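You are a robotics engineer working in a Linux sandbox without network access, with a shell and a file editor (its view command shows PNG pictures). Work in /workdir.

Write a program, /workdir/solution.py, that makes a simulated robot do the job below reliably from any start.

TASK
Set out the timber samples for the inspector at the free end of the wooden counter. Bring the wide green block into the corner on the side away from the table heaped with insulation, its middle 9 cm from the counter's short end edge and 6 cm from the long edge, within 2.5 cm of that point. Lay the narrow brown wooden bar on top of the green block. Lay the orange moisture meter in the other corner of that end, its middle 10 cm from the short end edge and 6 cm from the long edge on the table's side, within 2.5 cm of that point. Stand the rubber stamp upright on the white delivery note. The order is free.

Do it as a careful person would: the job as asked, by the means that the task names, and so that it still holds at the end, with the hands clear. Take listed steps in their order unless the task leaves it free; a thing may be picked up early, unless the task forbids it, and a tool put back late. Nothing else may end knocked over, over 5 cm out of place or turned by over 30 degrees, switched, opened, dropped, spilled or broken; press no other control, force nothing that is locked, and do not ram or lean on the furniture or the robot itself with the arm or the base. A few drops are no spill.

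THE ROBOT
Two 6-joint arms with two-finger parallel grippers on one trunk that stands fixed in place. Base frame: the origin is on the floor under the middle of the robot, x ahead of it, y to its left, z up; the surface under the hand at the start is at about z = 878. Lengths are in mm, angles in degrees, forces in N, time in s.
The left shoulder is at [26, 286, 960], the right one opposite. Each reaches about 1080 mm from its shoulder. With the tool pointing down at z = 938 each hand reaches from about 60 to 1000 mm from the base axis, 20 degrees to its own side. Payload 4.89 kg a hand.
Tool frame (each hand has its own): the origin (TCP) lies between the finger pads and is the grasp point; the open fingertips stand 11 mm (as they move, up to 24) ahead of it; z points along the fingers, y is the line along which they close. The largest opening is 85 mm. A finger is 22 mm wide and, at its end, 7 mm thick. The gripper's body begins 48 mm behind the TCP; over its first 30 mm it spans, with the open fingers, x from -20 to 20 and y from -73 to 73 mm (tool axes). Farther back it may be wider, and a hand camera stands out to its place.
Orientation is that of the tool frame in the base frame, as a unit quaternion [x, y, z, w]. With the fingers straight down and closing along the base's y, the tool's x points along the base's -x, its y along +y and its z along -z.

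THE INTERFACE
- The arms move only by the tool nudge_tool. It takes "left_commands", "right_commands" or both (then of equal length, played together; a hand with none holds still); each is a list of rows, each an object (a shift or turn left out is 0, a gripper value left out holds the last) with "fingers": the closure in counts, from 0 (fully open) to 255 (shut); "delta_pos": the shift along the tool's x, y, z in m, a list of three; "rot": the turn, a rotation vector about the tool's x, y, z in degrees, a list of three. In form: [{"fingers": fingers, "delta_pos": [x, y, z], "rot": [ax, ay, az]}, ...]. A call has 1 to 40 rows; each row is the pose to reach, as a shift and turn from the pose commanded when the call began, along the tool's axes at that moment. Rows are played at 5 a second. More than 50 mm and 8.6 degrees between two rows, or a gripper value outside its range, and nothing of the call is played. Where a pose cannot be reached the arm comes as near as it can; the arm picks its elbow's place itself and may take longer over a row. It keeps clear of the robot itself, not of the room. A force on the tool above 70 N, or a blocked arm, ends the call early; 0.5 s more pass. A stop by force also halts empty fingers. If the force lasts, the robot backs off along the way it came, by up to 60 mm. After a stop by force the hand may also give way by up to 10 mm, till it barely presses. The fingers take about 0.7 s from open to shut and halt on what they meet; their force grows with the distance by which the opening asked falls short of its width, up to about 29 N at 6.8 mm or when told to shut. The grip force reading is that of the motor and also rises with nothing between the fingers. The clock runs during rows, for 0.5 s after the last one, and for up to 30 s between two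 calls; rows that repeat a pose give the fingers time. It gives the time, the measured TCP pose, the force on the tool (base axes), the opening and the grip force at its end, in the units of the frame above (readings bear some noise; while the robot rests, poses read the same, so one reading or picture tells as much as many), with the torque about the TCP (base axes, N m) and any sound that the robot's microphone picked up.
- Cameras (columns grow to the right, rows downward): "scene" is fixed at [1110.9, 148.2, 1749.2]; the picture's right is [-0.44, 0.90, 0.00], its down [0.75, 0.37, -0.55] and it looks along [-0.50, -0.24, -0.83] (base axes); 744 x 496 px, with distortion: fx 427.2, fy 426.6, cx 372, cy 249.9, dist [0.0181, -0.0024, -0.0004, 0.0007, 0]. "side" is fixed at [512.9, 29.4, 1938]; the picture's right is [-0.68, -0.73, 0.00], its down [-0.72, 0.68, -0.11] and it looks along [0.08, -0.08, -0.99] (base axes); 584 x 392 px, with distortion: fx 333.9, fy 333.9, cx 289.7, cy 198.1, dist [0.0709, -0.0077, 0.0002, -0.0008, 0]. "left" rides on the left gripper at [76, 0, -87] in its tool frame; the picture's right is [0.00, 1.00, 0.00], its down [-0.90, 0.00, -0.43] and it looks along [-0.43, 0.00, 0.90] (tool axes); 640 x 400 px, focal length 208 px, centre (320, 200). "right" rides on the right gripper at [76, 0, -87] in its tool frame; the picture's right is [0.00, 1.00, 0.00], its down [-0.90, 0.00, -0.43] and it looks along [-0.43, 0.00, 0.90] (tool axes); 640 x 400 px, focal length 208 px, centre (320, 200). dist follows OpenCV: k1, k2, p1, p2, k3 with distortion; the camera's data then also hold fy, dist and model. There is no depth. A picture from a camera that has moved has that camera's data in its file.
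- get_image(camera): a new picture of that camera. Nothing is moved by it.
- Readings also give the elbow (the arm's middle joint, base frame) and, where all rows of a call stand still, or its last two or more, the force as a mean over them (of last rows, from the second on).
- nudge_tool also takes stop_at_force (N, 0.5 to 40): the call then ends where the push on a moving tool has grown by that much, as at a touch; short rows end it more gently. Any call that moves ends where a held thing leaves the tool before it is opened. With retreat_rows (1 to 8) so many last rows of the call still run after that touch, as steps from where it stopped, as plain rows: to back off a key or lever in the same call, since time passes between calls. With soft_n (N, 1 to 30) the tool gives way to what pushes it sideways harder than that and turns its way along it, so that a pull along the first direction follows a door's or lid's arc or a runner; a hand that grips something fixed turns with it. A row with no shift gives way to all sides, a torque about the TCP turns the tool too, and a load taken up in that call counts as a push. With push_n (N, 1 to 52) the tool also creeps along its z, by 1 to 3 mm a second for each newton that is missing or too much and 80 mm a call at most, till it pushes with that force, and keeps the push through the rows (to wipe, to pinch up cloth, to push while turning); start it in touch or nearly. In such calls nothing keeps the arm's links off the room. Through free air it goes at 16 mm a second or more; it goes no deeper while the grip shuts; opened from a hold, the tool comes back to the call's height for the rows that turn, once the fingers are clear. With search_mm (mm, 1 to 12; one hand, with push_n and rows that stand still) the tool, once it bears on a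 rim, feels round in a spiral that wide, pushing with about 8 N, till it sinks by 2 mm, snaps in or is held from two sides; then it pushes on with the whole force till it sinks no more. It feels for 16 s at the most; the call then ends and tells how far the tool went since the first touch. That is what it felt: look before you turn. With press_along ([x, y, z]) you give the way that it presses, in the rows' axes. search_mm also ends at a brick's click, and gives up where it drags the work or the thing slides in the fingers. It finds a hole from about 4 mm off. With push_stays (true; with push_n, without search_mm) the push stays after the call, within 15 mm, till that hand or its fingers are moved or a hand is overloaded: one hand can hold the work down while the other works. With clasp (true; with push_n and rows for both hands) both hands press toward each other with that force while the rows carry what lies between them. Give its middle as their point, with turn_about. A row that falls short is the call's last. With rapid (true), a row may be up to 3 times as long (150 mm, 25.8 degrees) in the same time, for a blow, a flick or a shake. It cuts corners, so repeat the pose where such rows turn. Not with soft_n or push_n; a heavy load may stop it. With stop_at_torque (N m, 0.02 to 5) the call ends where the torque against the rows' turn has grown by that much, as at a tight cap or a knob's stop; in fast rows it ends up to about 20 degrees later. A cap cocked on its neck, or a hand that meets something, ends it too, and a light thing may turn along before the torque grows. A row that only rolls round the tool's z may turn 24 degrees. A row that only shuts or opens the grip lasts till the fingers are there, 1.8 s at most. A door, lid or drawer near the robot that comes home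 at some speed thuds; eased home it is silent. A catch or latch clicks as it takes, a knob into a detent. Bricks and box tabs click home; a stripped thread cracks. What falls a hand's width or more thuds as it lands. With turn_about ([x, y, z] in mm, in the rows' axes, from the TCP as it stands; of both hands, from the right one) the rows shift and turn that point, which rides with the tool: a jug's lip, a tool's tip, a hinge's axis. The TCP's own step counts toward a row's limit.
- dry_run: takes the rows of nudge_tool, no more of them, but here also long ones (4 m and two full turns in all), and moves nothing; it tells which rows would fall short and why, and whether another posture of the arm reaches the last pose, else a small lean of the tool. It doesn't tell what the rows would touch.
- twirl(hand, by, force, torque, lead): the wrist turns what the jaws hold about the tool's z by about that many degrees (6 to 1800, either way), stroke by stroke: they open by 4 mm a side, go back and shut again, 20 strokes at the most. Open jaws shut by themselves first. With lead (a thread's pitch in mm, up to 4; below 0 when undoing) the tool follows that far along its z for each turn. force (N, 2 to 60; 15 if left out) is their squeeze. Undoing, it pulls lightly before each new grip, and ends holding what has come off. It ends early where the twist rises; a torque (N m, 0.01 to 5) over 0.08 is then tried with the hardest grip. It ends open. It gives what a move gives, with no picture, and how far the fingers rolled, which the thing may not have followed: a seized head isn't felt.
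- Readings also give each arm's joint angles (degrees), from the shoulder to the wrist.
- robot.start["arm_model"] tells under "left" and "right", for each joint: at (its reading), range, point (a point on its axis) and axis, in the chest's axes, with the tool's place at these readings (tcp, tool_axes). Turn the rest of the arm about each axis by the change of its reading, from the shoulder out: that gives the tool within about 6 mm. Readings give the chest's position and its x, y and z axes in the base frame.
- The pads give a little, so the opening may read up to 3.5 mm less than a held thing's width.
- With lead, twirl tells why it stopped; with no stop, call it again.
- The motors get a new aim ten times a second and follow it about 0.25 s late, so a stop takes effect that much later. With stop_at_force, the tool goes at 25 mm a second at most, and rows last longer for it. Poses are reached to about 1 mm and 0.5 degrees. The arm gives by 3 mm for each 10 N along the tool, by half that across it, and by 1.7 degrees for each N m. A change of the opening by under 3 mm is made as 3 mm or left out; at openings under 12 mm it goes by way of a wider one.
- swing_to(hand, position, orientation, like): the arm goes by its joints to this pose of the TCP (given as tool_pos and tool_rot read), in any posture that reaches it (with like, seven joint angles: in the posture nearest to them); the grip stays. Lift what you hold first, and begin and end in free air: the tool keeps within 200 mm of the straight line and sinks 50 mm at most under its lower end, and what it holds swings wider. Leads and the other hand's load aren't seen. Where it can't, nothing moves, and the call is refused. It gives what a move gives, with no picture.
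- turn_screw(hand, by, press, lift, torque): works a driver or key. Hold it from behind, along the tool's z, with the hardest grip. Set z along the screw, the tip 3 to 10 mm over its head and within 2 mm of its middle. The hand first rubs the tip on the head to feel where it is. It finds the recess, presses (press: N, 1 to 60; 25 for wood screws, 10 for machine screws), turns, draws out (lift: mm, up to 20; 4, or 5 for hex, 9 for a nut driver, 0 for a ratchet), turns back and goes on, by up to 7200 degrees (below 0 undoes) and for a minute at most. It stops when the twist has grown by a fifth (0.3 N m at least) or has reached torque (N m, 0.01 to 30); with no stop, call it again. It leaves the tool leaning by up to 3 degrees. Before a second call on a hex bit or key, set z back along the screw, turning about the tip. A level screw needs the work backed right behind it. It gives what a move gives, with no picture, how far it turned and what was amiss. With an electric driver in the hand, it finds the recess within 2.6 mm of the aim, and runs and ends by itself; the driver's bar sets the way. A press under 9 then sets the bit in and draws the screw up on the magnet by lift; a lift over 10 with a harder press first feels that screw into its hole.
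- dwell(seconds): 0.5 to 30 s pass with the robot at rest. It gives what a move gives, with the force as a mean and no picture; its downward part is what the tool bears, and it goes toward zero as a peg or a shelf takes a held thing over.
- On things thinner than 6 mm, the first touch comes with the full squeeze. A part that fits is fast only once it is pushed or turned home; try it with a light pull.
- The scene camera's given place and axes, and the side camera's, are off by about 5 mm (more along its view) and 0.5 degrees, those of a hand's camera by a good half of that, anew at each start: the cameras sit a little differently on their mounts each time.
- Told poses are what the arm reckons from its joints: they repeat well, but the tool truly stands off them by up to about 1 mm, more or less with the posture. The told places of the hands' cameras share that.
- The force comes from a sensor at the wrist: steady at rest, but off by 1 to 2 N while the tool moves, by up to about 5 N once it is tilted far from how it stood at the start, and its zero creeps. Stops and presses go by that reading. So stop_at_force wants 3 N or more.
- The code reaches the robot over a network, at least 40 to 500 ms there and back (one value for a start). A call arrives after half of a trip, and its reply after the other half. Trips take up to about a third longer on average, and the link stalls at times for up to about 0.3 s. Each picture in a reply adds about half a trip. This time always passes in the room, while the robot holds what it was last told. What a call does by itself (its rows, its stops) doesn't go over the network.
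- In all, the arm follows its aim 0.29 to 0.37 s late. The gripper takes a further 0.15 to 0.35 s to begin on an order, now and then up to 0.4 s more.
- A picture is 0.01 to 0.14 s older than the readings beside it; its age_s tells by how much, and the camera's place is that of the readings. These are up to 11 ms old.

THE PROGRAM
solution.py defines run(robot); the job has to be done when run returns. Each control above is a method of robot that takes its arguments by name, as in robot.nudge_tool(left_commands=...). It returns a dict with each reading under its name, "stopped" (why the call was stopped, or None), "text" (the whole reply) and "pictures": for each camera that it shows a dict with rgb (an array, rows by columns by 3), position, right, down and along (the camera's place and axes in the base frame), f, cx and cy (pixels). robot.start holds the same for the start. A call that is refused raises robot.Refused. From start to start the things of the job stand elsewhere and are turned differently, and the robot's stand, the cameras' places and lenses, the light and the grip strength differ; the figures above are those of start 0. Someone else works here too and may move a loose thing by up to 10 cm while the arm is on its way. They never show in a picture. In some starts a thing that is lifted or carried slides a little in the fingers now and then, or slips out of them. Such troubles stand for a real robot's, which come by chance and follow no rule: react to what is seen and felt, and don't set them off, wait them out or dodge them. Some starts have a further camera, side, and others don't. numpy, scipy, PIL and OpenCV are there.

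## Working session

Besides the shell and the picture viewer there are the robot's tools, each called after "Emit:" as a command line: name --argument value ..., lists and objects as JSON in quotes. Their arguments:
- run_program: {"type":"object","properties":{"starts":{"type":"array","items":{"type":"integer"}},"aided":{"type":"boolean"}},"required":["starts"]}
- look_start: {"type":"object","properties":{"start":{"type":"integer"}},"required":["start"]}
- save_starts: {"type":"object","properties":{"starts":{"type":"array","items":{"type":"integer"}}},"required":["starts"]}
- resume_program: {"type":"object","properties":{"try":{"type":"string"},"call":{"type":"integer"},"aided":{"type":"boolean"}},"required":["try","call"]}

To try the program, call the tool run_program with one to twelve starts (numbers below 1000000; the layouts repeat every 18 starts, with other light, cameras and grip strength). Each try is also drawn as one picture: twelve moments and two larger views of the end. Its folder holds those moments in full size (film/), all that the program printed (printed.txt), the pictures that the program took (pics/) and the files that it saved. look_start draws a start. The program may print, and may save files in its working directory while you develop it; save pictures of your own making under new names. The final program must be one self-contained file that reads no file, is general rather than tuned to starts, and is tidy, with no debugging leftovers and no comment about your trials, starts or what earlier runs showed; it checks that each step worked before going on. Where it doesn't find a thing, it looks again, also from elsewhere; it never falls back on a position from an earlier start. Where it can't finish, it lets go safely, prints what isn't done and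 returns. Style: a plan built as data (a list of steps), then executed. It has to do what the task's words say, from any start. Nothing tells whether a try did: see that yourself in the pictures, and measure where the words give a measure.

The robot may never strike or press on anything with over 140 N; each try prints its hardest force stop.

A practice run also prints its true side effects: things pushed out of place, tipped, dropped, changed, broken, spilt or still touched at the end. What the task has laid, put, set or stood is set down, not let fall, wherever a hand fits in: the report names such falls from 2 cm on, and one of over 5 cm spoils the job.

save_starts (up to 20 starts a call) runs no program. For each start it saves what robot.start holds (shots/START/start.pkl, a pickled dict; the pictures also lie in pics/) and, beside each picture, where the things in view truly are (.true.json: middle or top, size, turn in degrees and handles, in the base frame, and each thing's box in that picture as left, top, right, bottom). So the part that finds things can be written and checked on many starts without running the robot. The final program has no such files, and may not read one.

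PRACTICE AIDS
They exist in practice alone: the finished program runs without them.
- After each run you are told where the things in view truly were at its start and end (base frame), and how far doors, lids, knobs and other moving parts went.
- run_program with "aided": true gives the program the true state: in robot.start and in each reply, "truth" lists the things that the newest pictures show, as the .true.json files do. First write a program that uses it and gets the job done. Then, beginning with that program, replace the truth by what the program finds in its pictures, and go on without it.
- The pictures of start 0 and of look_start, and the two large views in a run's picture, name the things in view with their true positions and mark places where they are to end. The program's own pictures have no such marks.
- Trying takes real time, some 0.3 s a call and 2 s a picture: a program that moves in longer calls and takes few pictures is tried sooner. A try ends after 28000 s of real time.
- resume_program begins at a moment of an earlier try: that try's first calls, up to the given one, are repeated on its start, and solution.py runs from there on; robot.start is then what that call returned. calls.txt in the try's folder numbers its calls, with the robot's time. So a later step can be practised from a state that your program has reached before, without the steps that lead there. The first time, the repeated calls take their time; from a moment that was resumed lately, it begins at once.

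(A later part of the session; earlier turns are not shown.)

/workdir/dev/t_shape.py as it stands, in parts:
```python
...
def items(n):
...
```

Emit:
run_program --starts '[123,124,126,127,128,129,130,132,134,136,143,149]' --aided false

```text
start 123: the program ran to its end; ended at 417 s after 238 calls; force stops 0; side effects: none; picture: runs/018_start123/film.png
truly, at the start (base frame, mm): moisture meter middle [841.0, 169.0, 892.0], turned 0.0 degrees; counter frame middle [636.0, 653.0, 439.0], turned -90.0 degrees; rubber stamp middle [422.0, -86.0, 917.0], turned -132.0 degrees; delivery note middle [670.0, -90.0, 878.0], its own corners [[481.0, -10.0, 878.0], [577.0, -273.0, 878.0], [859.0, -170.0, 878.0], [763.0, 93.0, 878.0]], 100% lying open; treated block middle [434.0, 75.0, 897.0], turned -90.0 degrees; rough cleat middle [683.0, 260.0, 897.0], turned 49.0 degrees; moisture meter power switch middle [841.0, 129.0, 922.0], turned to -0.0 degrees (shut 0.0, open 50.0)
truly, at the end (base frame, mm): moisture meter middle [912.0, -201.0, 892.0], turned 0.0 degrees; counter frame middle [636.0, 653.0, 439.0], turned -90.0 degrees; rubber stamp middle [671.0, -91.0, 917.0], turned -124.0 degrees; delivery note middle [670.0, -90.0, 878.0], its own corners [[481.0, -10.0, 878.0], [577.0, -273.0, 878.0], [859.0, -170.0, 878.0], [763.0, 93.0, 878.0]], 100% lying open; treated block middle [361.0, -211.0, 897.0], turned -90.0 degrees; rough cleat middle [360.0, -211.0, 935.0], turned 90.0 degrees; flooring plank middle [440.0, 630.0, 955.0], turned -83.0 degrees; flooring plank middle [460.0, 625.0, 941.0], turned -85.0 degrees; flooring plank middle [450.0, 585.0, 927.0], turned -83.0 degrees; flooring plank middle [410.0, 930.0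, 899.0], turned -87.0 degrees; flooring plank middle [390.0, 950.0, 913.0], turned -87.0 degrees; flooring plank middle [400.0, 945.0, 885.0], turned -87.0 degrees
truly, parts that move: moisture meter power switch turns from 0 (shut) to 50 (open) degrees: -0 at the start, -0 to -0 on the way, -0 at the end
Moving the bar: it slides in the jaws; looking again.
Everything was seen in its place.

start 124: the program ran to its end; ended at 383 s after 235 calls; force stops 0; side effects: none; picture: runs/018_start124/film.png
truly, at the start (base frame, mm): moisture meter middle [805.0, 175.0, 892.0], turned 0.0 degrees; counter frame middle [637.0, 553.0, 439.0], turned -90.0 degrees; rubber stamp middle [325.0, -192.0, 917.0], turned 108.0 degrees; delivery note middle [670.0, -190.0, 878.0], its own corners [[481.0, -110.0, 878.0], [577.0, -373.0, 878.0], [859.0, -270.0, 878.0], [763.0, -7.0, 878.0]], 100% lying open; treated block middle [343.0, 2.0, 897.0], turned -90.0 degrees; rough cleat middle [677.0, 69.0, 897.0], turned 129.0 degrees; moisture meter power switch middle [805.0, 134.0, 922.0], turned to -0.0 degrees (shut 0.0, open 50.0)
truly, at the end (base frame, mm): moisture meter middle [913.0, -302.0, 892.0], turned 0.0 degrees; counter frame middle [637.0, 553.0, 439.0], turned -90.0 degrees; rubber stamp middle [671.0, -189.0, 917.0], turned 107.0 degrees; delivery note middle [670.0, -190.0, 878.0], its own corners [[481.0, -110.0, 878.0], [577.0, -373.0, 878.0], [859.0, -270.0, 878.0], [763.0, -7.0, 878.0]], 100% lying open; treated block middle [360.0, -310.0, 897.0], turned -90.0 degrees; rough cleat middle [360.0, -310.0, 935.0], turned 90.0 degrees; flooring plank middle [440.0, 530.0, 955.0], turned -83.0 degrees; flooring plank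 middle [460.0, 525.0, 941.0], turned -85.0 degrees; flooring plank middle [390.0, 850.0, 913.0], turned -87.0 degrees; flooring plank middle [410.0, 830.0, 899.0], turned -87.0 degrees; flooring plank middle [450.0, 485.0, 927.0], turned -83.0 degrees; flooring plank middle [400.0, 845.0, 885.0], turned -87.0 degrees
truly, parts that move: moisture meter power switch turns from 0 (shut) to 50 (open) degrees: -0 at the start, -0 to -0 on the way, -0 at the end
Moving the block: something is not where it was expected; looking again.
Everything was seen in its place.

start 126: the program ran to its end; ended at 352 s after 235 calls; force stops 0; side effects: none; picture: runs/018_start126/film.png
truly, at the start (base frame, mm): moisture meter middle [968.0, 109.0, 892.0], turned 0.0 degrees; counter frame middle [687.0, 703.0, 439.0], turned -90.0 degrees; rubber stamp middle [475.0, -222.0, 917.0], turned 43.0 degrees; delivery note middle [720.0, -40.0, 878.0], its own corners [[531.0, 40.0, 878.0], [627.0, -223.0, 878.0], [909.0, -120.0, 878.0], [813.0, 143.0, 878.0]], 100% lying open; treated block middle [404.0, 17.0, 897.0], turned -90.0 degrees; rough cleat middle [860.0, 232.0, 897.0], turned -10.0 degrees
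truly, at the end (base frame, mm): moisture meter middle [964.0, -147.0, 892.0], turned 165.0 degrees; counter frame middle [687.0, 703.0, 439.0], turned -90.0 degrees; rubber stamp middle [723.0, -39.0, 917.0], turned 46.0 degrees; delivery note middle [720.0, -40.0, 878.0], its own corners [[531.0, 40.0, 878.0], [627.0, -223.0, 878.0], [909.0, -120.0, 878.0], [813.0, 143.0, 878.0]], 100% lying open; treated block middle [402.0, -158.0, 897.0], turned -90.0 degrees; rough cleat middle [402.0, -160.0, 935.0], turned -89.0 degrees; flooring plank middle [490.0, 680.0, 955.0], turned -83.0 degrees; flooring plank middle [510.0, 675.0, 941.0], turned -85.0 degrees; flooring plank middle [500.0, 635.0, 927.0], turned -83.0 degrees
truly, parts that move: moisture meter power switch turns from 0 (shut) to 50 (open) degrees: -0 at the start, -0 to -0 on the way, -0 at the end
Moving the meter: it slides in the jaws; looking again.
Everything was seen in its place.

start 127: the program ran to its end; ended at 663 s after 345 calls; force stops 0; side effects: none; picture: runs/018_start127/film.png
truly, at the start (base frame, mm): moisture meter middle [811.0, 114.0, 892.0], turned 0.0 degrees; counter frame middle [687.0, 553.0, 439.0], turned -90.0 degrees; rubber stamp middle [445.0, -319.0, 917.0], turned 96.0 degrees; delivery note middle [720.0, -190.0, 878.0], its own corners [[531.0, -110.0, 878.0], [627.0, -373.0, 878.0], [909.0, -270.0, 878.0], [813.0, -7.0, 878.0]], 100% lying open; treated block middle [470.0, 21.0, 897.0], turned -90.0 degrees; rough cleat middle [649.0, 150.0, 897.0], turned -42.0 degrees; moisture meter power switch middle [811.0, 73.0, 922.0], turned to -0.0 degrees (shut 0.0, open 50.0)
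truly, at the end (base frame, mm): moisture meter middle [960.0, -300.0, 892.0], turned -13.0 degrees; counter frame middle [687.0, 553.0, 439.0], turned -90.0 degrees; rubber stamp middle [719.0, -188.0, 917.0], turned 100.0 degrees; delivery note middle [720.0, -190.0, 878.0], its own corners [[531.0, -110.0, 878.0], [627.0, -373.0, 878.0], [909.0, -270.0, 878.0], [813.0, -7.0, 878.0]], 100% lying open; treated block middle [408.0, -310.0, 897.0], turned -90.0 degrees; rough cleat middle [407.0, -311.0, 935.0], turned -89.0 degrees; flooring plank middle [490.0, 530.0, 955.0], turned -83.0 degrees; flooring plank middle [510.0, 525.0, 941.0], turned -85.0 degrees; flooring plank middle [440.0, 850.0, 913.0], turned -87.0 degrees; flooring plank middle [460.0, 830.0, 899.0], turned -87.0 degrees; flooring plank middle [500.0, 485.0, 927.0], turned -83.0 degrees
truly, parts that move: moisture meter power switch turns from 0 (shut) to 50 (open) degrees: -0 at the start, -0 to -0 on the way, -0 at the end
Moving the meter: it slides in the jaws; looking again.
Moving the bar: something is not where it was expected; looking again.
Moving the bar: it slides in the jaws; looking again.
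Moving the bar: it slides in the jaws; looking again.
Moving the bar: it slides in the jaws; looking again.
Everything was seen in its place.

start 128: the program ran to its end; ended at 419 s after 212 calls; force stops 0; side effects: none; picture: runs/018_start128/film.png
truly, at the start (base frame, mm): moisture meter middle [846.0, 119.0, 892.0], turned 0.0 degrees; counter frame middle [587.0, 754.0, 439.0], turned -90.0 degrees; rubber stamp middle [276.0, 69.0, 917.0], turned 91.0 degrees; delivery note middle [620.0, 10.0, 878.0], its own corners [[431.0, 90.0, 878.0], [527.0, -173.0, 878.0], [809.0, -70.0, 878.0], [713.0, 193.0, 878.0]], 100% lying open; treated block middle [300.0, 325.0, 897.0], turned -90.0 degrees; rough cleat middle [741.0, 312.0, 897.0], turned 93.0 degrees; flooring plank middle [400.0, 685.0, 927.0], turned -83.0 degrees; moisture meter power switch middle [846.0, 79.0, 922.0], turned to -0.0 degrees (shut 0.0, open 50.0); flooring plank middle [390.0, 730.0, 955.0], turned -83.0 degrees; flooring plank middle [410.0, 725.0, 941.0], turned -85.0 degrees
truly, at the end (base frame, mm): moisture meter middle [863.0, -101.0, 892.0], turned 0.0 degrees; counter frame middle [587.0, 754.0, 439.0], turned -90.0 degrees; rubber stamp middle [621.0, 11.0, 917.0], turned 96.0 degrees; delivery note middle [620.0, 10.0, 878.0], its own corners [[431.0, 90.0, 878.0], [527.0, -173.0, 878.0], [809.0, -70.0, 878.0], [713.0, 193.0, 878.0]], 100% lying open; treated block middle [310.0, -110.0, 897.0], turned -90.0 degrees; rough cleat middle [311.0, -112.0, 935.0], turned 91.0 degrees; flooring plank middle [390.0, 730.0, 955.0], turned -83.0 degrees; flooring plank middle [410.0, 725.0, 941.0], turned -85.0 degrees; flooring plank middle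 [400.0, 685.0, 927.0], turned -83.0 degrees; flooring plank middle [360.0, 1030.0, 899.0], turned -87.0 degrees
truly, parts that move: moisture meter power switch turns from 0 (shut) to 50 (open) degrees: -0 at the start, -0 to -0 on the way, -0 at the end
Everything was seen in its place.

start 129: the program ran to its end; ended at 515 s after 301 calls; force stops 0; side effects: none; picture: runs/018_start129/film.png
truly, at the start (base frame, mm): moisture meter middle [901.0, 172.0, 892.0], turned 0.0 degrees; counter frame middle [637.0, 754.0, 439.0], turned -90.0 degrees; rubber stamp middle [321.0, 142.0, 917.0], turned 72.0 degrees; delivery note middle [670.0, 10.0, 878.0], its own corners [[481.0, 90.0, 878.0], [577.0, -173.0, 878.0], [859.0, -70.0, 878.0], [763.0, 193.0, 878.0]], 100% lying open; treated block middle [613.0, 288.0, 897.0], turned -90.0 degrees; rough cleat middle [827.0, 309.0, 897.0], turned -162.0 degrees; moisture meter power switch middle [901.0, 132.0, 922.0], turned to -0.0 degrees (shut 0.0, open 50.0); flooring plank middle [450.0, 685.0, 927.0], turned -83.0 degrees; flooring plank middle [460.0, 725.0, 941.0], turned -85.0 degrees; flooring plank middle [440.0, 730.0, 955.0], turned -83.0 degrees
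truly, at the end (base frame, mm): moisture meter middle [913.0, -101.0, 892.0], turned 15.0 degrees; counter frame middle [637.0, 754.0, 439.0], turned -90.0 degrees; rubber stamp middle [670.0, 10.0, 917.0], turned 81.0 degrees; delivery note middle [670.0, 11.0, 878.0], its own corners [[482.0, 92.0, 878.0], [576.0, -171.0, 878.0], [859.0, -70.0, 878.0], [764.0, 193.0, 878.0]], 100% lying open; treated block middle [350.0, -111.0, 897.0], turned -90.0 degrees; rough cleat middle [349.0, -111.0, 935.0], turned -90.0 degrees; flooring plank middle [440.0, 730.0, 955.0], turned -83.0 degrees; flooring plank middle [460.0, 725.0, 941.0], turned -85.0 degrees; flooring plank middle [450.0, 685.0, 927.0], turned -83.0 degrees; flooring plank middle [410.0, 1030.0, 899.0], turned -87.0 degrees
truly, parts that move: moisture meter power switch turns from 0 (shut) to 50 (open) degrees: -0 at the start, -0 to -0 on the way, -0 at the end
Moving the stamp: it slides in the jaws; looking again.
Moving the block: something is not where it was expected; looking again.
Everything was seen in its place.

start 130: the program ran to its end; ended at 602 s after 323 calls; force stops 0; side effects: none; picture: runs/018_start130/film.png
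truly, at the start (base frame, mm): moisture meter middle [1007.0, -18.0, 892.0], turned 0.0 degrees; counter frame middle [737.0, 603.0, 439.0], turned -90.0 degrees; rubber stamp middle [433.0, -233.0, 917.0], turned 87.0 degrees; delivery note middle [770.0, -140.0, 878.0], its own corners [[581.0, -60.0, 878.0], [677.0, -323.0, 878.0], [959.0, -220.0, 878.0], [863.0, 43.0, 878.0]], 100% lying open; treated block middle [521.0, -102.0, 897.0], turned -90.0 degrees; rough cleat middle [872.0, 160.0, 897.0], turned -21.0 degrees; flooring plank middle [550.0, 535.0, 927.0], turned -83.0 degrees
truly, at the end (base frame, mm): moisture meter middle [1013.0, -252.0, 892.0], turned 150.0 degrees; counter frame middle [737.0, 603.0, 439.0], turned -90.0 degrees; rubber stamp middle [773.0, -139.0, 917.0], turned 79.0 degrees; delivery note middle [770.0, -140.0, 878.0], its own corners [[581.0, -60.0, 878.0], [677.0, -323.0, 878.0], [959.0, -220.0, 878.0], [863.0, 43.0, 878.0]], 100% lying open; treated block middle [460.0, -259.0, 897.0], turned -90.0 degrees; rough cleat middle [458.0, -258.0, 935.0], turned -90.0 degrees; flooring plank middle [540.0, 580.0, 955.0], turned -83.0 degrees; flooring plank middle [560.0, 575.0, 941.0], turned -85.0 degrees; flooring plank middle [550.0, 535.0, 927.0], turned -83.0 degrees; flooring plank middle [490.0, 900.0, 913.0], turned -87.0 degrees; flooring plank middle [510.0, 880.0, 899.0], turned -87.0 degrees
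truly, parts that move: moisture meter power switch turns from 0 (shut) to 50 (open) degrees: -0 at the start, -0 to -0 on the way, -0 at the end
Moving the bar: something is not where it was expected; looking again.
Moving the meter: something is not where it was expected; looking again.
Everything was seen in its place.

start 132: the program ran to its end; ended at 550 s after 300 calls; force stops 0; side effects: none; picture: runs/018_start132/film.png
truly, at the start (base frame, mm): moisture meter middle [1027.0, 241.0, 892.0], turned 0.0 degrees; counter frame middle [737.0, 603.0, 439.0], turned -90.0 degrees; rubber stamp middle [553.0, -290.0, 917.0], turned 95.0 degrees; delivery note middle [770.0, -140.0, 878.0], its own corners [[581.0, -60.0, 878.0], [677.0, -323.0, 878.0], [959.0, -220.0, 878.0], [863.0, 43.0, 878.0]], 100% lying open; treated block middle [471.0, 45.0, 897.0], turned -90.0 degrees; rough cleat middle [858.0, 125.0, 897.0], turned 106.0 degrees; flooring plank middle [550.0, 535.0, 927.0], turned -83.0 degrees; flooring plank middle [540.0, 580.0, 955.0], turned -83.0 degrees
truly, at the end (base frame, mm): moisture meter middle [1010.0, -254.0, 892.0], turned 150.0 degrees; counter frame middle [737.0, 603.0, 439.0], turned -90.0 degrees; rubber stamp middle [769.0, -143.0, 917.0], turned 94.0 degrees; delivery note middle [770.0, -140.0, 878.0], its own corners [[581.0, -60.0, 878.0], [677.0, -323.0, 878.0], [959.0, -220.0, 878.0], [863.0, 43.0, 878.0]], 100% lying open; treated block middle [459.0, -262.0, 897.0], turned -90.0 degrees; rough cleat middle [459.0, -262.0, 935.0], turned 89.0 degrees; flooring plank middle [540.0, 580.0, 955.0], turned -83.0 degrees; flooring plank middle [560.0, 575.0, 941.0], turned -85.0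 degrees; flooring plank middle [550.0, 535.0, 927.0], turned -83.0 degrees; flooring plank middle [490.0, 900.0, 913.0], turned -87.0 degrees
truly, parts that move: moisture meter power switch turns from 0 (shut) to 50 (open) degrees: -0 at the start, -0 to -0 on the way, -0 at the end
Moving the meter: it slides in the jaws; looking again.
Everything was seen in its place.

start 134: the program ran to its end; ended at 423 s after 266 calls; force stops 0; side effects: none; picture: runs/018_start134/film.png
truly, at the start (base frame, mm): moisture meter middle [709.0, 218.0, 892.0], turned 0.0 degrees; counter frame middle [637.0, 703.0, 439.0], turned -90.0 degrees; rubber stamp middle [338.0, -22.0, 917.0], turned 170.0 degrees; delivery note middle [670.0, -40.0, 878.0], its own corners [[481.0, 40.0, 878.0], [577.0, -223.0, 878.0], [859.0, -120.0, 878.0], [763.0, 143.0, 878.0]], 100% lying open; treated block middle [408.0, 195.0, 897.0], turned -90.0 degrees; rough cleat middle [844.0, 226.0, 897.0], turned 101.0 degrees; moisture meter power switch middle [709.0, 178.0, 922.0], turned to -0.0 degrees (shut 0.0, open 50.0); flooring plank middle [450.0, 635.0, 927.0], turned -83.0 degrees; flooring plank middle [460.0, 675.0, 941.0], turned -85.0 degrees; flooring plank middle [440.0, 680.0, 955.0], turned -83.0 degrees
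truly, at the end (base frame, mm): moisture meter middle [913.0, -152.0, 892.0], turned 0.0 degrees; counter frame middle [637.0, 703.0, 439.0], turned -90.0 degrees; rubber stamp middle [669.0, -41.0, 917.0], turned 171.0 degrees; delivery note middle [670.0, -40.0, 878.0], its own corners [[481.0, 40.0, 878.0], [577.0, -223.0, 878.0], [859.0, -120.0, 878.0], [763.0, 143.0, 878.0]], 100% lying open; treated block middle [359.0, -162.0, 897.0], turned -90.0 degrees; rough cleat middle [359.0, -162.0, 935.0], turned 89.0 degrees; flooring plank middle [440.0, 680.0, 955.0], turned -83.0 degrees; flooring plank middle [460.0, 675.0, 941.0], turned -85.0 degrees; flooring plank middle [450.0, 635.0, 927.0], turned -83.0 degrees; flooring plank middle [410.0, 980.0, 899.0], turned -87.0 degrees; flooring plank middle [390.0, 1000.0, 913.0], turned -87.0 degrees
truly, parts that move: moisture meter power switch turns from 0 (shut) to 50 (open) degrees: -0 at the start, -0 to -0 on the way, -0 at the end
Everything was seen in its place.

start 136: the program ran to its end; ended at 510 s after 267 calls; force stops 0; side effects: none; picture: runs/018_start136/film.png
truly, at the start (base frame, mm): moisture meter middle [888.0, 220.0, 892.0], turned 0.0 degrees; counter frame middle [687.0, 703.0, 439.0], turned -90.0 degrees; rubber stamp middle [424.0, -102.0, 917.0], turned 111.0 degrees; delivery note middle [720.0, -40.0, 878.0], its own corners [[531.0, 40.0, 878.0], [627.0, -223.0, 878.0], [909.0, -120.0, 878.0], [813.0, 143.0, 878.0]], 100% lying open; treated block middle [420.0, 65.0, 897.0], turned -90.0 degrees; rough cleat middle [666.0, 224.0, 897.0], turned -39.0 degrees; moisture meter power switch middle [888.0, 179.0, 922.0], turned to -0.0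 degrees (shut 0.0, open 50.0)
truly, at the end (base frame, mm): moisture meter middle [964.0, -153.0, 892.0], turned 165.0 degrees; counter frame middle [687.0, 703.0, 439.0], turned -90.0 degrees; rubber stamp middle [721.0, -40.0, 917.0], turned 109.0 degrees; delivery note middle [720.0, -40.0, 878.0], its own corners [[531.0, 40.0, 878.0], [627.0, -223.0, 878.0], [909.0, -120.0, 878.0], [813.0, 143.0, 878.0]], 100% lying open; treated block middle [411.0, -162.0, 897.0], turned -90.0 degrees; rough cleat middle [412.0, -164.0, 935.0], turned -90.0 degrees; flooring plank middle [490.0, 680.0, 955.0], turned -83.0 degrees; flooring plank middle [510.0, 675.0, 941.0], turned -85.0 degrees; flooring plank middle [500.0, 635.0, 927.0], turned -83.0 degrees; flooring plank middle [460.0, 980.0, 899.0], turned -87.0 degrees; flooring plank middle [440.0, 1000.0, 913.0], turned -87.0 degrees
truly, parts that move: moisture meter power switch turns from 0 (shut) to 50 (open) degrees: -0 at the start, -0 to -0 on the way, -0 at the end
Everything was seen in its place.

start 143: the program ran to its end; ended at 445 s after 253 calls; force stops 0; side effects: none; picture: runs/018_start143/film.png
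truly, at the start (base frame, mm): moisture meter middle [705.0, 415.0, 892.0], turned 0.0 degrees; counter frame middle [637.0, 754.0, 439.0], turned -90.0 degrees; rubber stamp middle [417.0, -3.0, 917.0], turned 127.0 degrees; delivery note middle [670.0, 10.0, 878.0], its own corners [[481.0, 90.0, 878.0], [577.0, -173.0, 878.0], [859.0, -70.0, 878.0], [763.0, 193.0, 878.0]], 100% lying open; treated block middle [347.0, 315.0, 897.0], turned -90.0 degrees; rough cleat middle [628.0, 294.0, 897.0], turned 104.0 degrees; moisture meter power switch middle [705.0, 375.0, 922.0], turned to -0.0 degrees (shut 0.0, open 50.0); flooring plank middle [450.0, 685.0, 927.0], turned -83.0 degrees
truly, at the end (base frame, mm): moisture meter middle [910.0, -101.0, 892.0], turned 16.0 degrees; counter frame middle [637.0, 754.0, 439.0], turned -90.0 degrees; rubber stamp middle [670.0, 9.0, 917.0], turned 123.0 degrees; delivery note middle [670.0, 10.0, 878.0], its own corners [[481.0, 90.0, 878.0], [577.0, -173.0, 878.0], [859.0, -71.0, 878.0], [763.0, 193.0, 878.0]], 100% lying open; treated block middle [356.0, -112.0, 897.0], turned -90.0 degrees; rough cleat middle [355.0, -113.0, 935.0], turned 90.0 degrees; flooring plank middle [440.0, 730.0, 955.0], turned -83.0 degrees; flooring plank middle [460.0, 725.0, 941.0], turned -85.0 degrees; flooring plank middle [450.0, 685.0, 927.0], turned -83.0 degrees; flooring plank middle [410.0, 1030.0, 899.0], turned -87.0 degrees
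truly, parts that move: moisture meter power switch turns from 0 (shut) to 50 (open) degrees: -0 at the start, -0 to -0 on the way, -0 at the end
Everything was seen in its place.

start 149: the program ran to its end; ended at 503 s after 259 calls; force stops 0; side effects: none; picture: runs/018_start149/film.png
truly, at the start (base frame, mm): moisture meter middle [983.0, 19.0, 892.0], turned 0.0 degrees; counter frame middle [687.0, 603.0, 439.0], turned -90.0 degrees; rubber stamp middle [418.0, -295.0, 917.0], turned -123.0 degrees; delivery note middle [720.0, -140.0, 878.0], its own corners [[531.0, -60.0, 878.0], [627.0, -323.0, 878.0], [909.0, -220.0, 878.0], [813.0, 43.0, 878.0]], 100% lying open; treated block middle [463.0, -140.0, 897.0], turned -90.0 degrees; rough cleat middle [825.0, 125.0, 897.0], turned -40.0 degrees
truly, at the end (base frame, mm): moisture meter middle [963.0, -252.0, 892.0], turned 165.0 degrees; counter frame middle [687.0, 603.0, 439.0], turned -90.0 degrees; rubber stamp middle [721.0, -140.0, 917.0], turned -115.0 degrees; delivery note middle [720.0, -140.0, 878.0], its own corners [[531.0, -60.0, 878.0], [627.0, -323.0, 878.0], [909.0, -220.0, 878.0], [813.0, 43.0, 878.0]], 100% lying open; treated block middle [411.0, -260.0, 897.0], turned -90.0 degrees; rough cleat middle [411.0, -261.0, 935.0], turned -90.0 degrees; flooring plank middle [490.0, 580.0, 955.0], turned -83.0 degrees; flooring plank middle [510.0, 575.0, 941.0], turned -85.0 degrees; flooring plank middle [500.0, 535.0, 927.0], turned -83.0 degrees; flooring plank middle [440.0, 900.0, 913.0], turned -87.0 degrees; flooring plank middle [460.0, 880.0, 899.0], turned -87.0 degrees; flooring plank middle [450.0, 895.0, 885.0], turned -87.0 degrees
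truly, parts that move: moisture meter power switch turns from 0 (shut) to 50 (open) degrees: -0 at the start, -0 to -0 on the way, -0 at the end
Moving the bar: it slides in the jaws; looking again.
Everything was seen in its place.
```

```bash
cd /workdir && cmp solution.py dev/solution_017.py && echo "solution.py unchanged" && python3 - <<'E'
import numpy as np
# start: counter, block, bar, meter, stamp, note (true end places from the run's report)
R = {
123:((636,653),(361,-211),(360,-211,935),(912,-201),(671,-91,917),(670,-90)),
124:((637,553),(360,-310),(360,-310,935),(913,-302),(671,-189,917),(670,-190)),
126:((687,703),(402,-158),(402,-160,935),(964,-147),(723,-39,917),(720,-40)),
127:((687,553),(408,-310),(407,-311,935),(960,-300),(719,-188,917),(720,-190)),
128:((587,754),(310,-110),(311,-112,935),(863,-101),(621,11,917),(620,10)),
129:((637,754),(350,-111),(349,-111,935),(913,-101),(670,10,917),(670,11)),
130:((737,603),(460,-259),(458,-258,935),(1013,-252),(773,-139,917),(770,-140)),
132:((737,603),(459,-262),(459,-262,935),(1010,-254),(769,-143,917),(770,-140)),
134:((637,703),(359,-162),(359,-162,935),(913,-152),(669,-41,917),(670,-40)),
136:((687,703),(411,-162),(412,-164,935),(964,-153),(721,-40,917),(720,-40)),
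143:((637,754),(356,-112),(355,-113,935),(910,-101),(670,9,917),(670,10)),
149:((687,603),(411,-260),(411,-261,935),(963,-252),(721,-140,917),(720,-140)),
}
n=np.linalg.norm
for s,(c,b,r,m,st,no) in R.items():
    k=np.array(c)-(336.5,953.5)
    print(s,'block %.1f  meter %.1f  bar-block %.1f z%d  stamp-note %.1f z%d'%(n(b-k-(60,90)),n(m-k-(613,100)),n(np.subtract(r[:2],b)),r[2],n(np.subtract(st[:2],no)),st[2]))
E
echo; grep -l "slides in the jaws" runs/017_*/printed.txt runs/018_*/printed.txt | wc -l
cat runs/017_*/printed.txt runs/018_*/printed.txt | sort | uniq -c | sort -rn
echo; grep -il "thud" runs/017_*/*.txt runs/018_*/*.txt
```

```text
solution.py unchanged
123 block 1.6  meter 0.7  bar-block 1.0 z935  stamp-note 1.4 z917
124 block 0.7  meter 1.6  bar-block 0.0 z935  stamp-note 1.4 z917
126 block 8.9  meter 3.5  bar-block 2.0 z935  stamp-note 3.2 z917
127 block 2.5  meter 3.5  bar-block 1.4 z935  stamp-note 2.2 z917
128 block 0.7  meter 1.6  bar-block 2.2 z935  stamp-note 1.4 z917
129 block 10.6  meter 1.6  bar-block 1.0 z935  stamp-note 1.0 z917
130 block 1.6  meter 1.6  bar-block 2.2 z935  stamp-note 3.2 z917
132 block 2.1  meter 4.9  bar-block 0.0 z935  stamp-note 3.2 z917
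134 block 2.1  meter 1.6  bar-block 0.0 z935  stamp-note 1.4 z917
136 block 1.6  meter 2.5  bar-block 2.2 z935  stamp-note 1.0 z917
143 block 5.1  meter 3.8  bar-block 1.4 z935  stamp-note 1.0 z917
149 block 0.7  meter 1.6  bar-block 1.0 z935  stamp-note 1.0 z917

14
     24 Everything was seen in its place.
     14 Moving the bar: it slides in the jaws; looking again.
      9 Moving the meter: it slides in the jaws; looking again.
      4 Moving the block: something is not where it was expected; looking again.
      3 Moving the stamp: it slides in the jaws; looking again.
      3 Moving the meter: something is not where it was expected; looking again.
      2 Moving the bar: something is not where it was expected; looking again.
```

View /workdir/runs/018_start129/film.png

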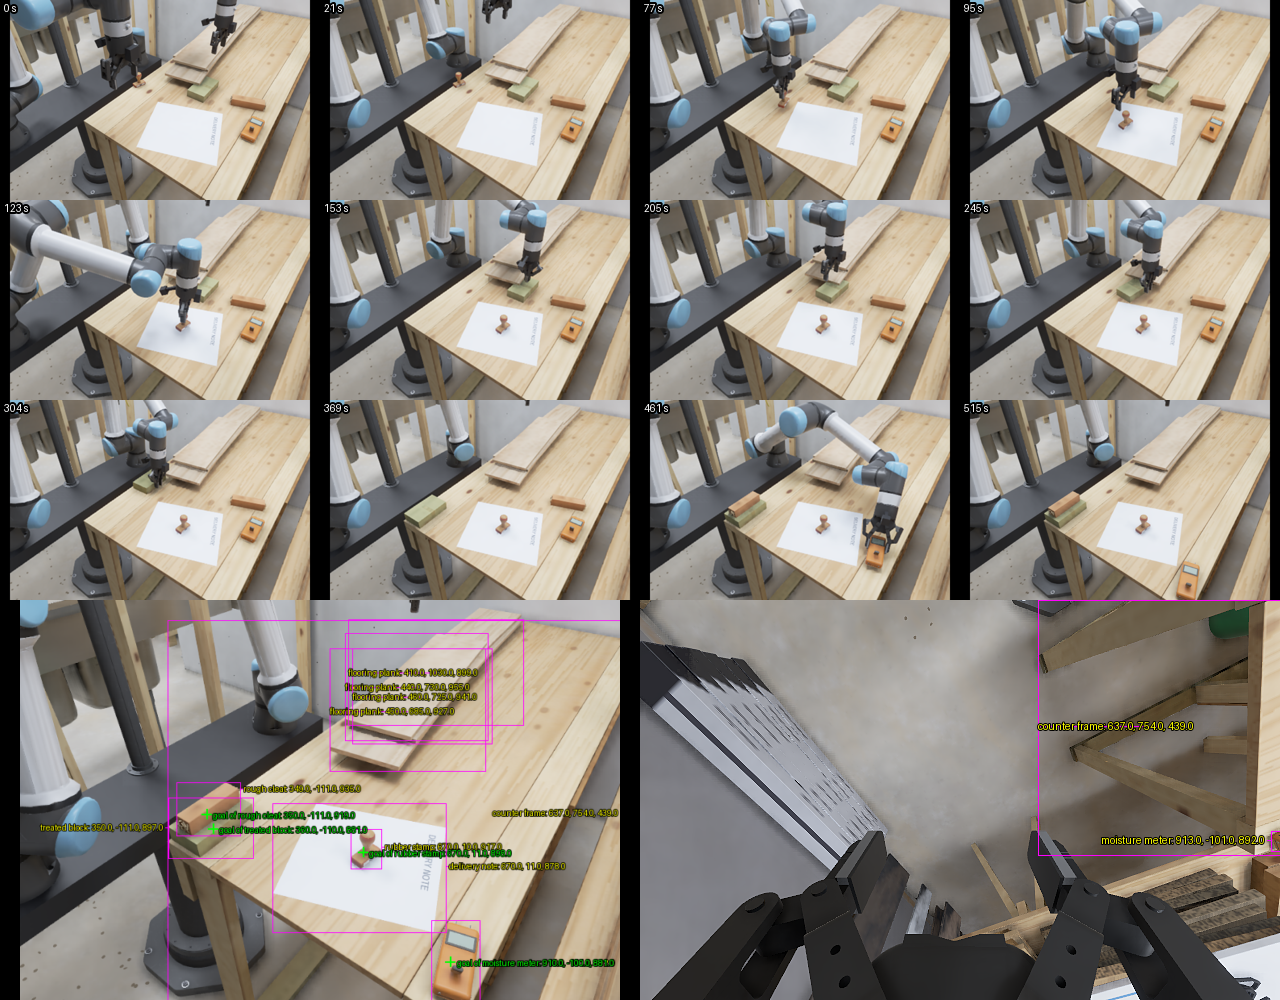

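View /workdir/runs/018_start127/film.png

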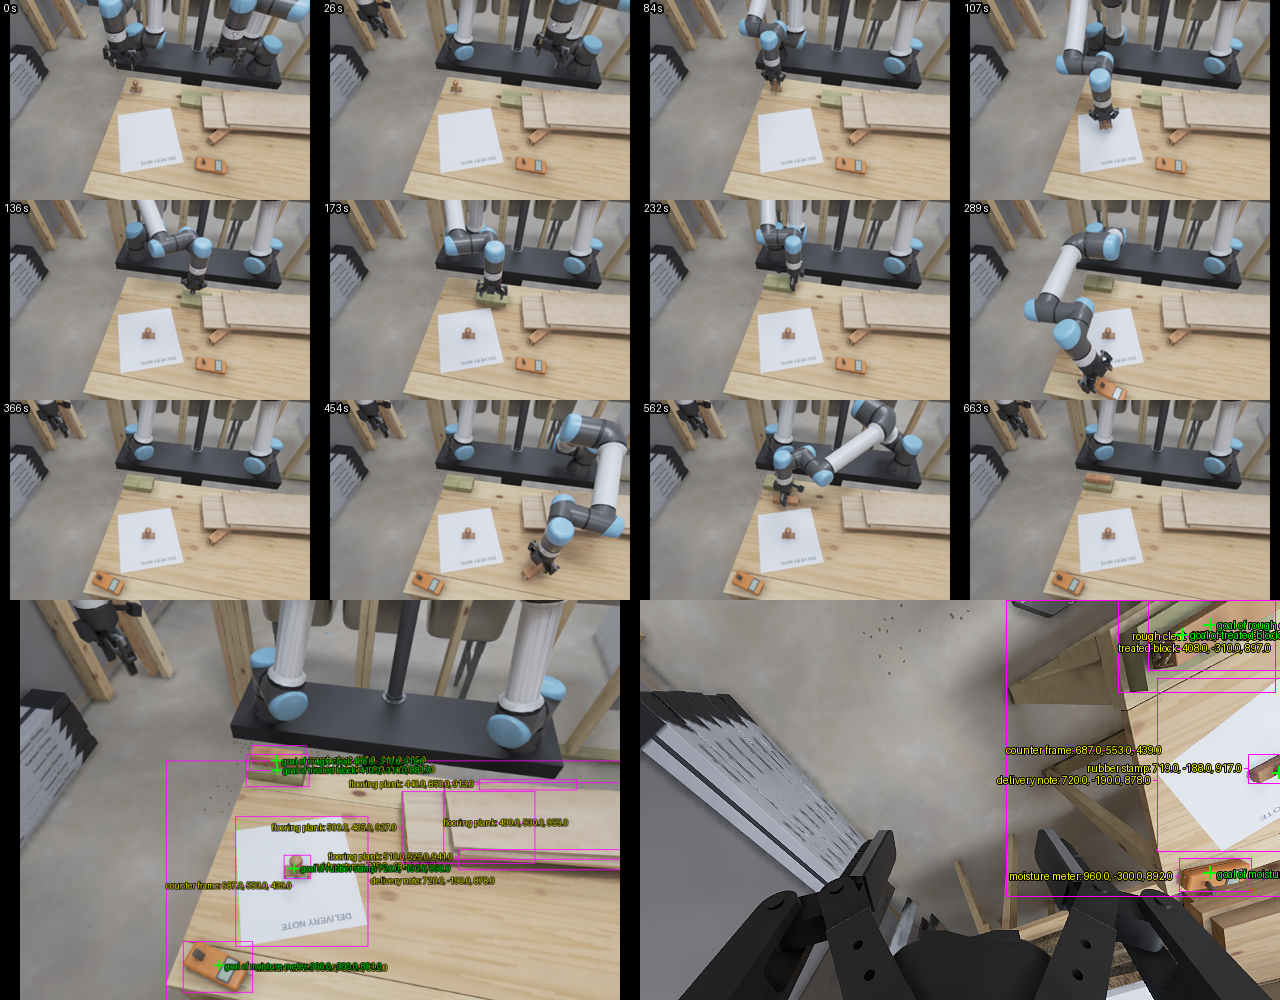

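```bash
cd /workdir && python3 -m py_compile solution.py && echo compiles; grep -nE "^(import|from) " solution.py; echo "--- file access / aids / trial talk:"; grep -nEi "\bopen\(|pickle|\.load\(|imread|imwrite|\.save\(|truth|debug|TODO|\btrial|start ?[0-9]+|earlier run|layout" solution.py; echo "--- prints:"; grep -n "print(" solution.py; echo "--- plan and run:"; grep -n "^PLAN\|^def run" solution.py; tail -45 solution.py; rm -rf __pycache__
```

```text
compiles
8:import itertools
9:from dataclasses import dataclass
11:import cv2
12:import numpy as np
13:from scipy import sparse
14:from scipy.sparse.csgraph import dijkstra
15:from scipy.spatial import cKDTree
16:from scipy.spatial.transform import Rotation
--- file access / aids / trial talk:
--- prints:
1392:                print(f"Moving the {name}: {mishap}; looking again.")
1428:            print(f"The {arm.name} hand is not back at rest: {trouble}.")
1431:        print(f"Not done: {step.text} ({reasons.get(step, 'it is not in its place')}).")
1433:        print("Everything was seen in its place.")
--- plan and run:
3:PLAN lists what is to end where. For each step the robot looks, plans one move
31:PLAN = [
1418:def run(robot):
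            try:
                getattr(self, move.kind)(move)
            except Mishap as mishap:
                print(f"Moving the {name}: {mishap}; looking again.")
                self.planner.failures.append(move.path[0])
            self.rise(move.arm)
            self.check(move.arm, name, must_see=True)
        raise Trouble(f"the {name} would not come to its place")

    def work(self, plan, reasons):
        """Goes through the plan in rounds, first doing what is easy, and surveys each result."""
        self.find_counter()
        self.survey()
        for round_number in range(5):
            pending = [step for step in plan if not self.is_done(step)]
            if not pending:
                return
            for step in pending:
                # What another thing is to lie on goes to its place first, if it can.
                waits = any(other.thing == step.on and not self.is_done(other) for other in plan)
                if waits and round_number < 2:
                    continue
                try:
                    self.do(step, easy_only=round_number == 0)
                except Trouble as trouble:
                    reasons[step] = trouble
            self.survey()


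def run(robot):
    job, reasons = Job(robot), {}
    try:
        job.work(PLAN, reasons)
    except (Trouble, robot.Refused) as trouble:
        reasons = dict.fromkeys(PLAN, trouble)
    for arm in job.arms:
        try:
            job.fly(arm, arm.rest)
        except (Trouble, robot.Refused) as trouble:
            print(f"The {arm.name} hand is not back at rest: {trouble}.")
    undone = [step for step in PLAN if not job.is_done(step, 1.0)]
    for step in undone:
        print(f"Not done: {step.text} ({reasons.get(step, 'it is not in its place')}).")
    if not undone:
        print("Everything was seen in its place.")
```

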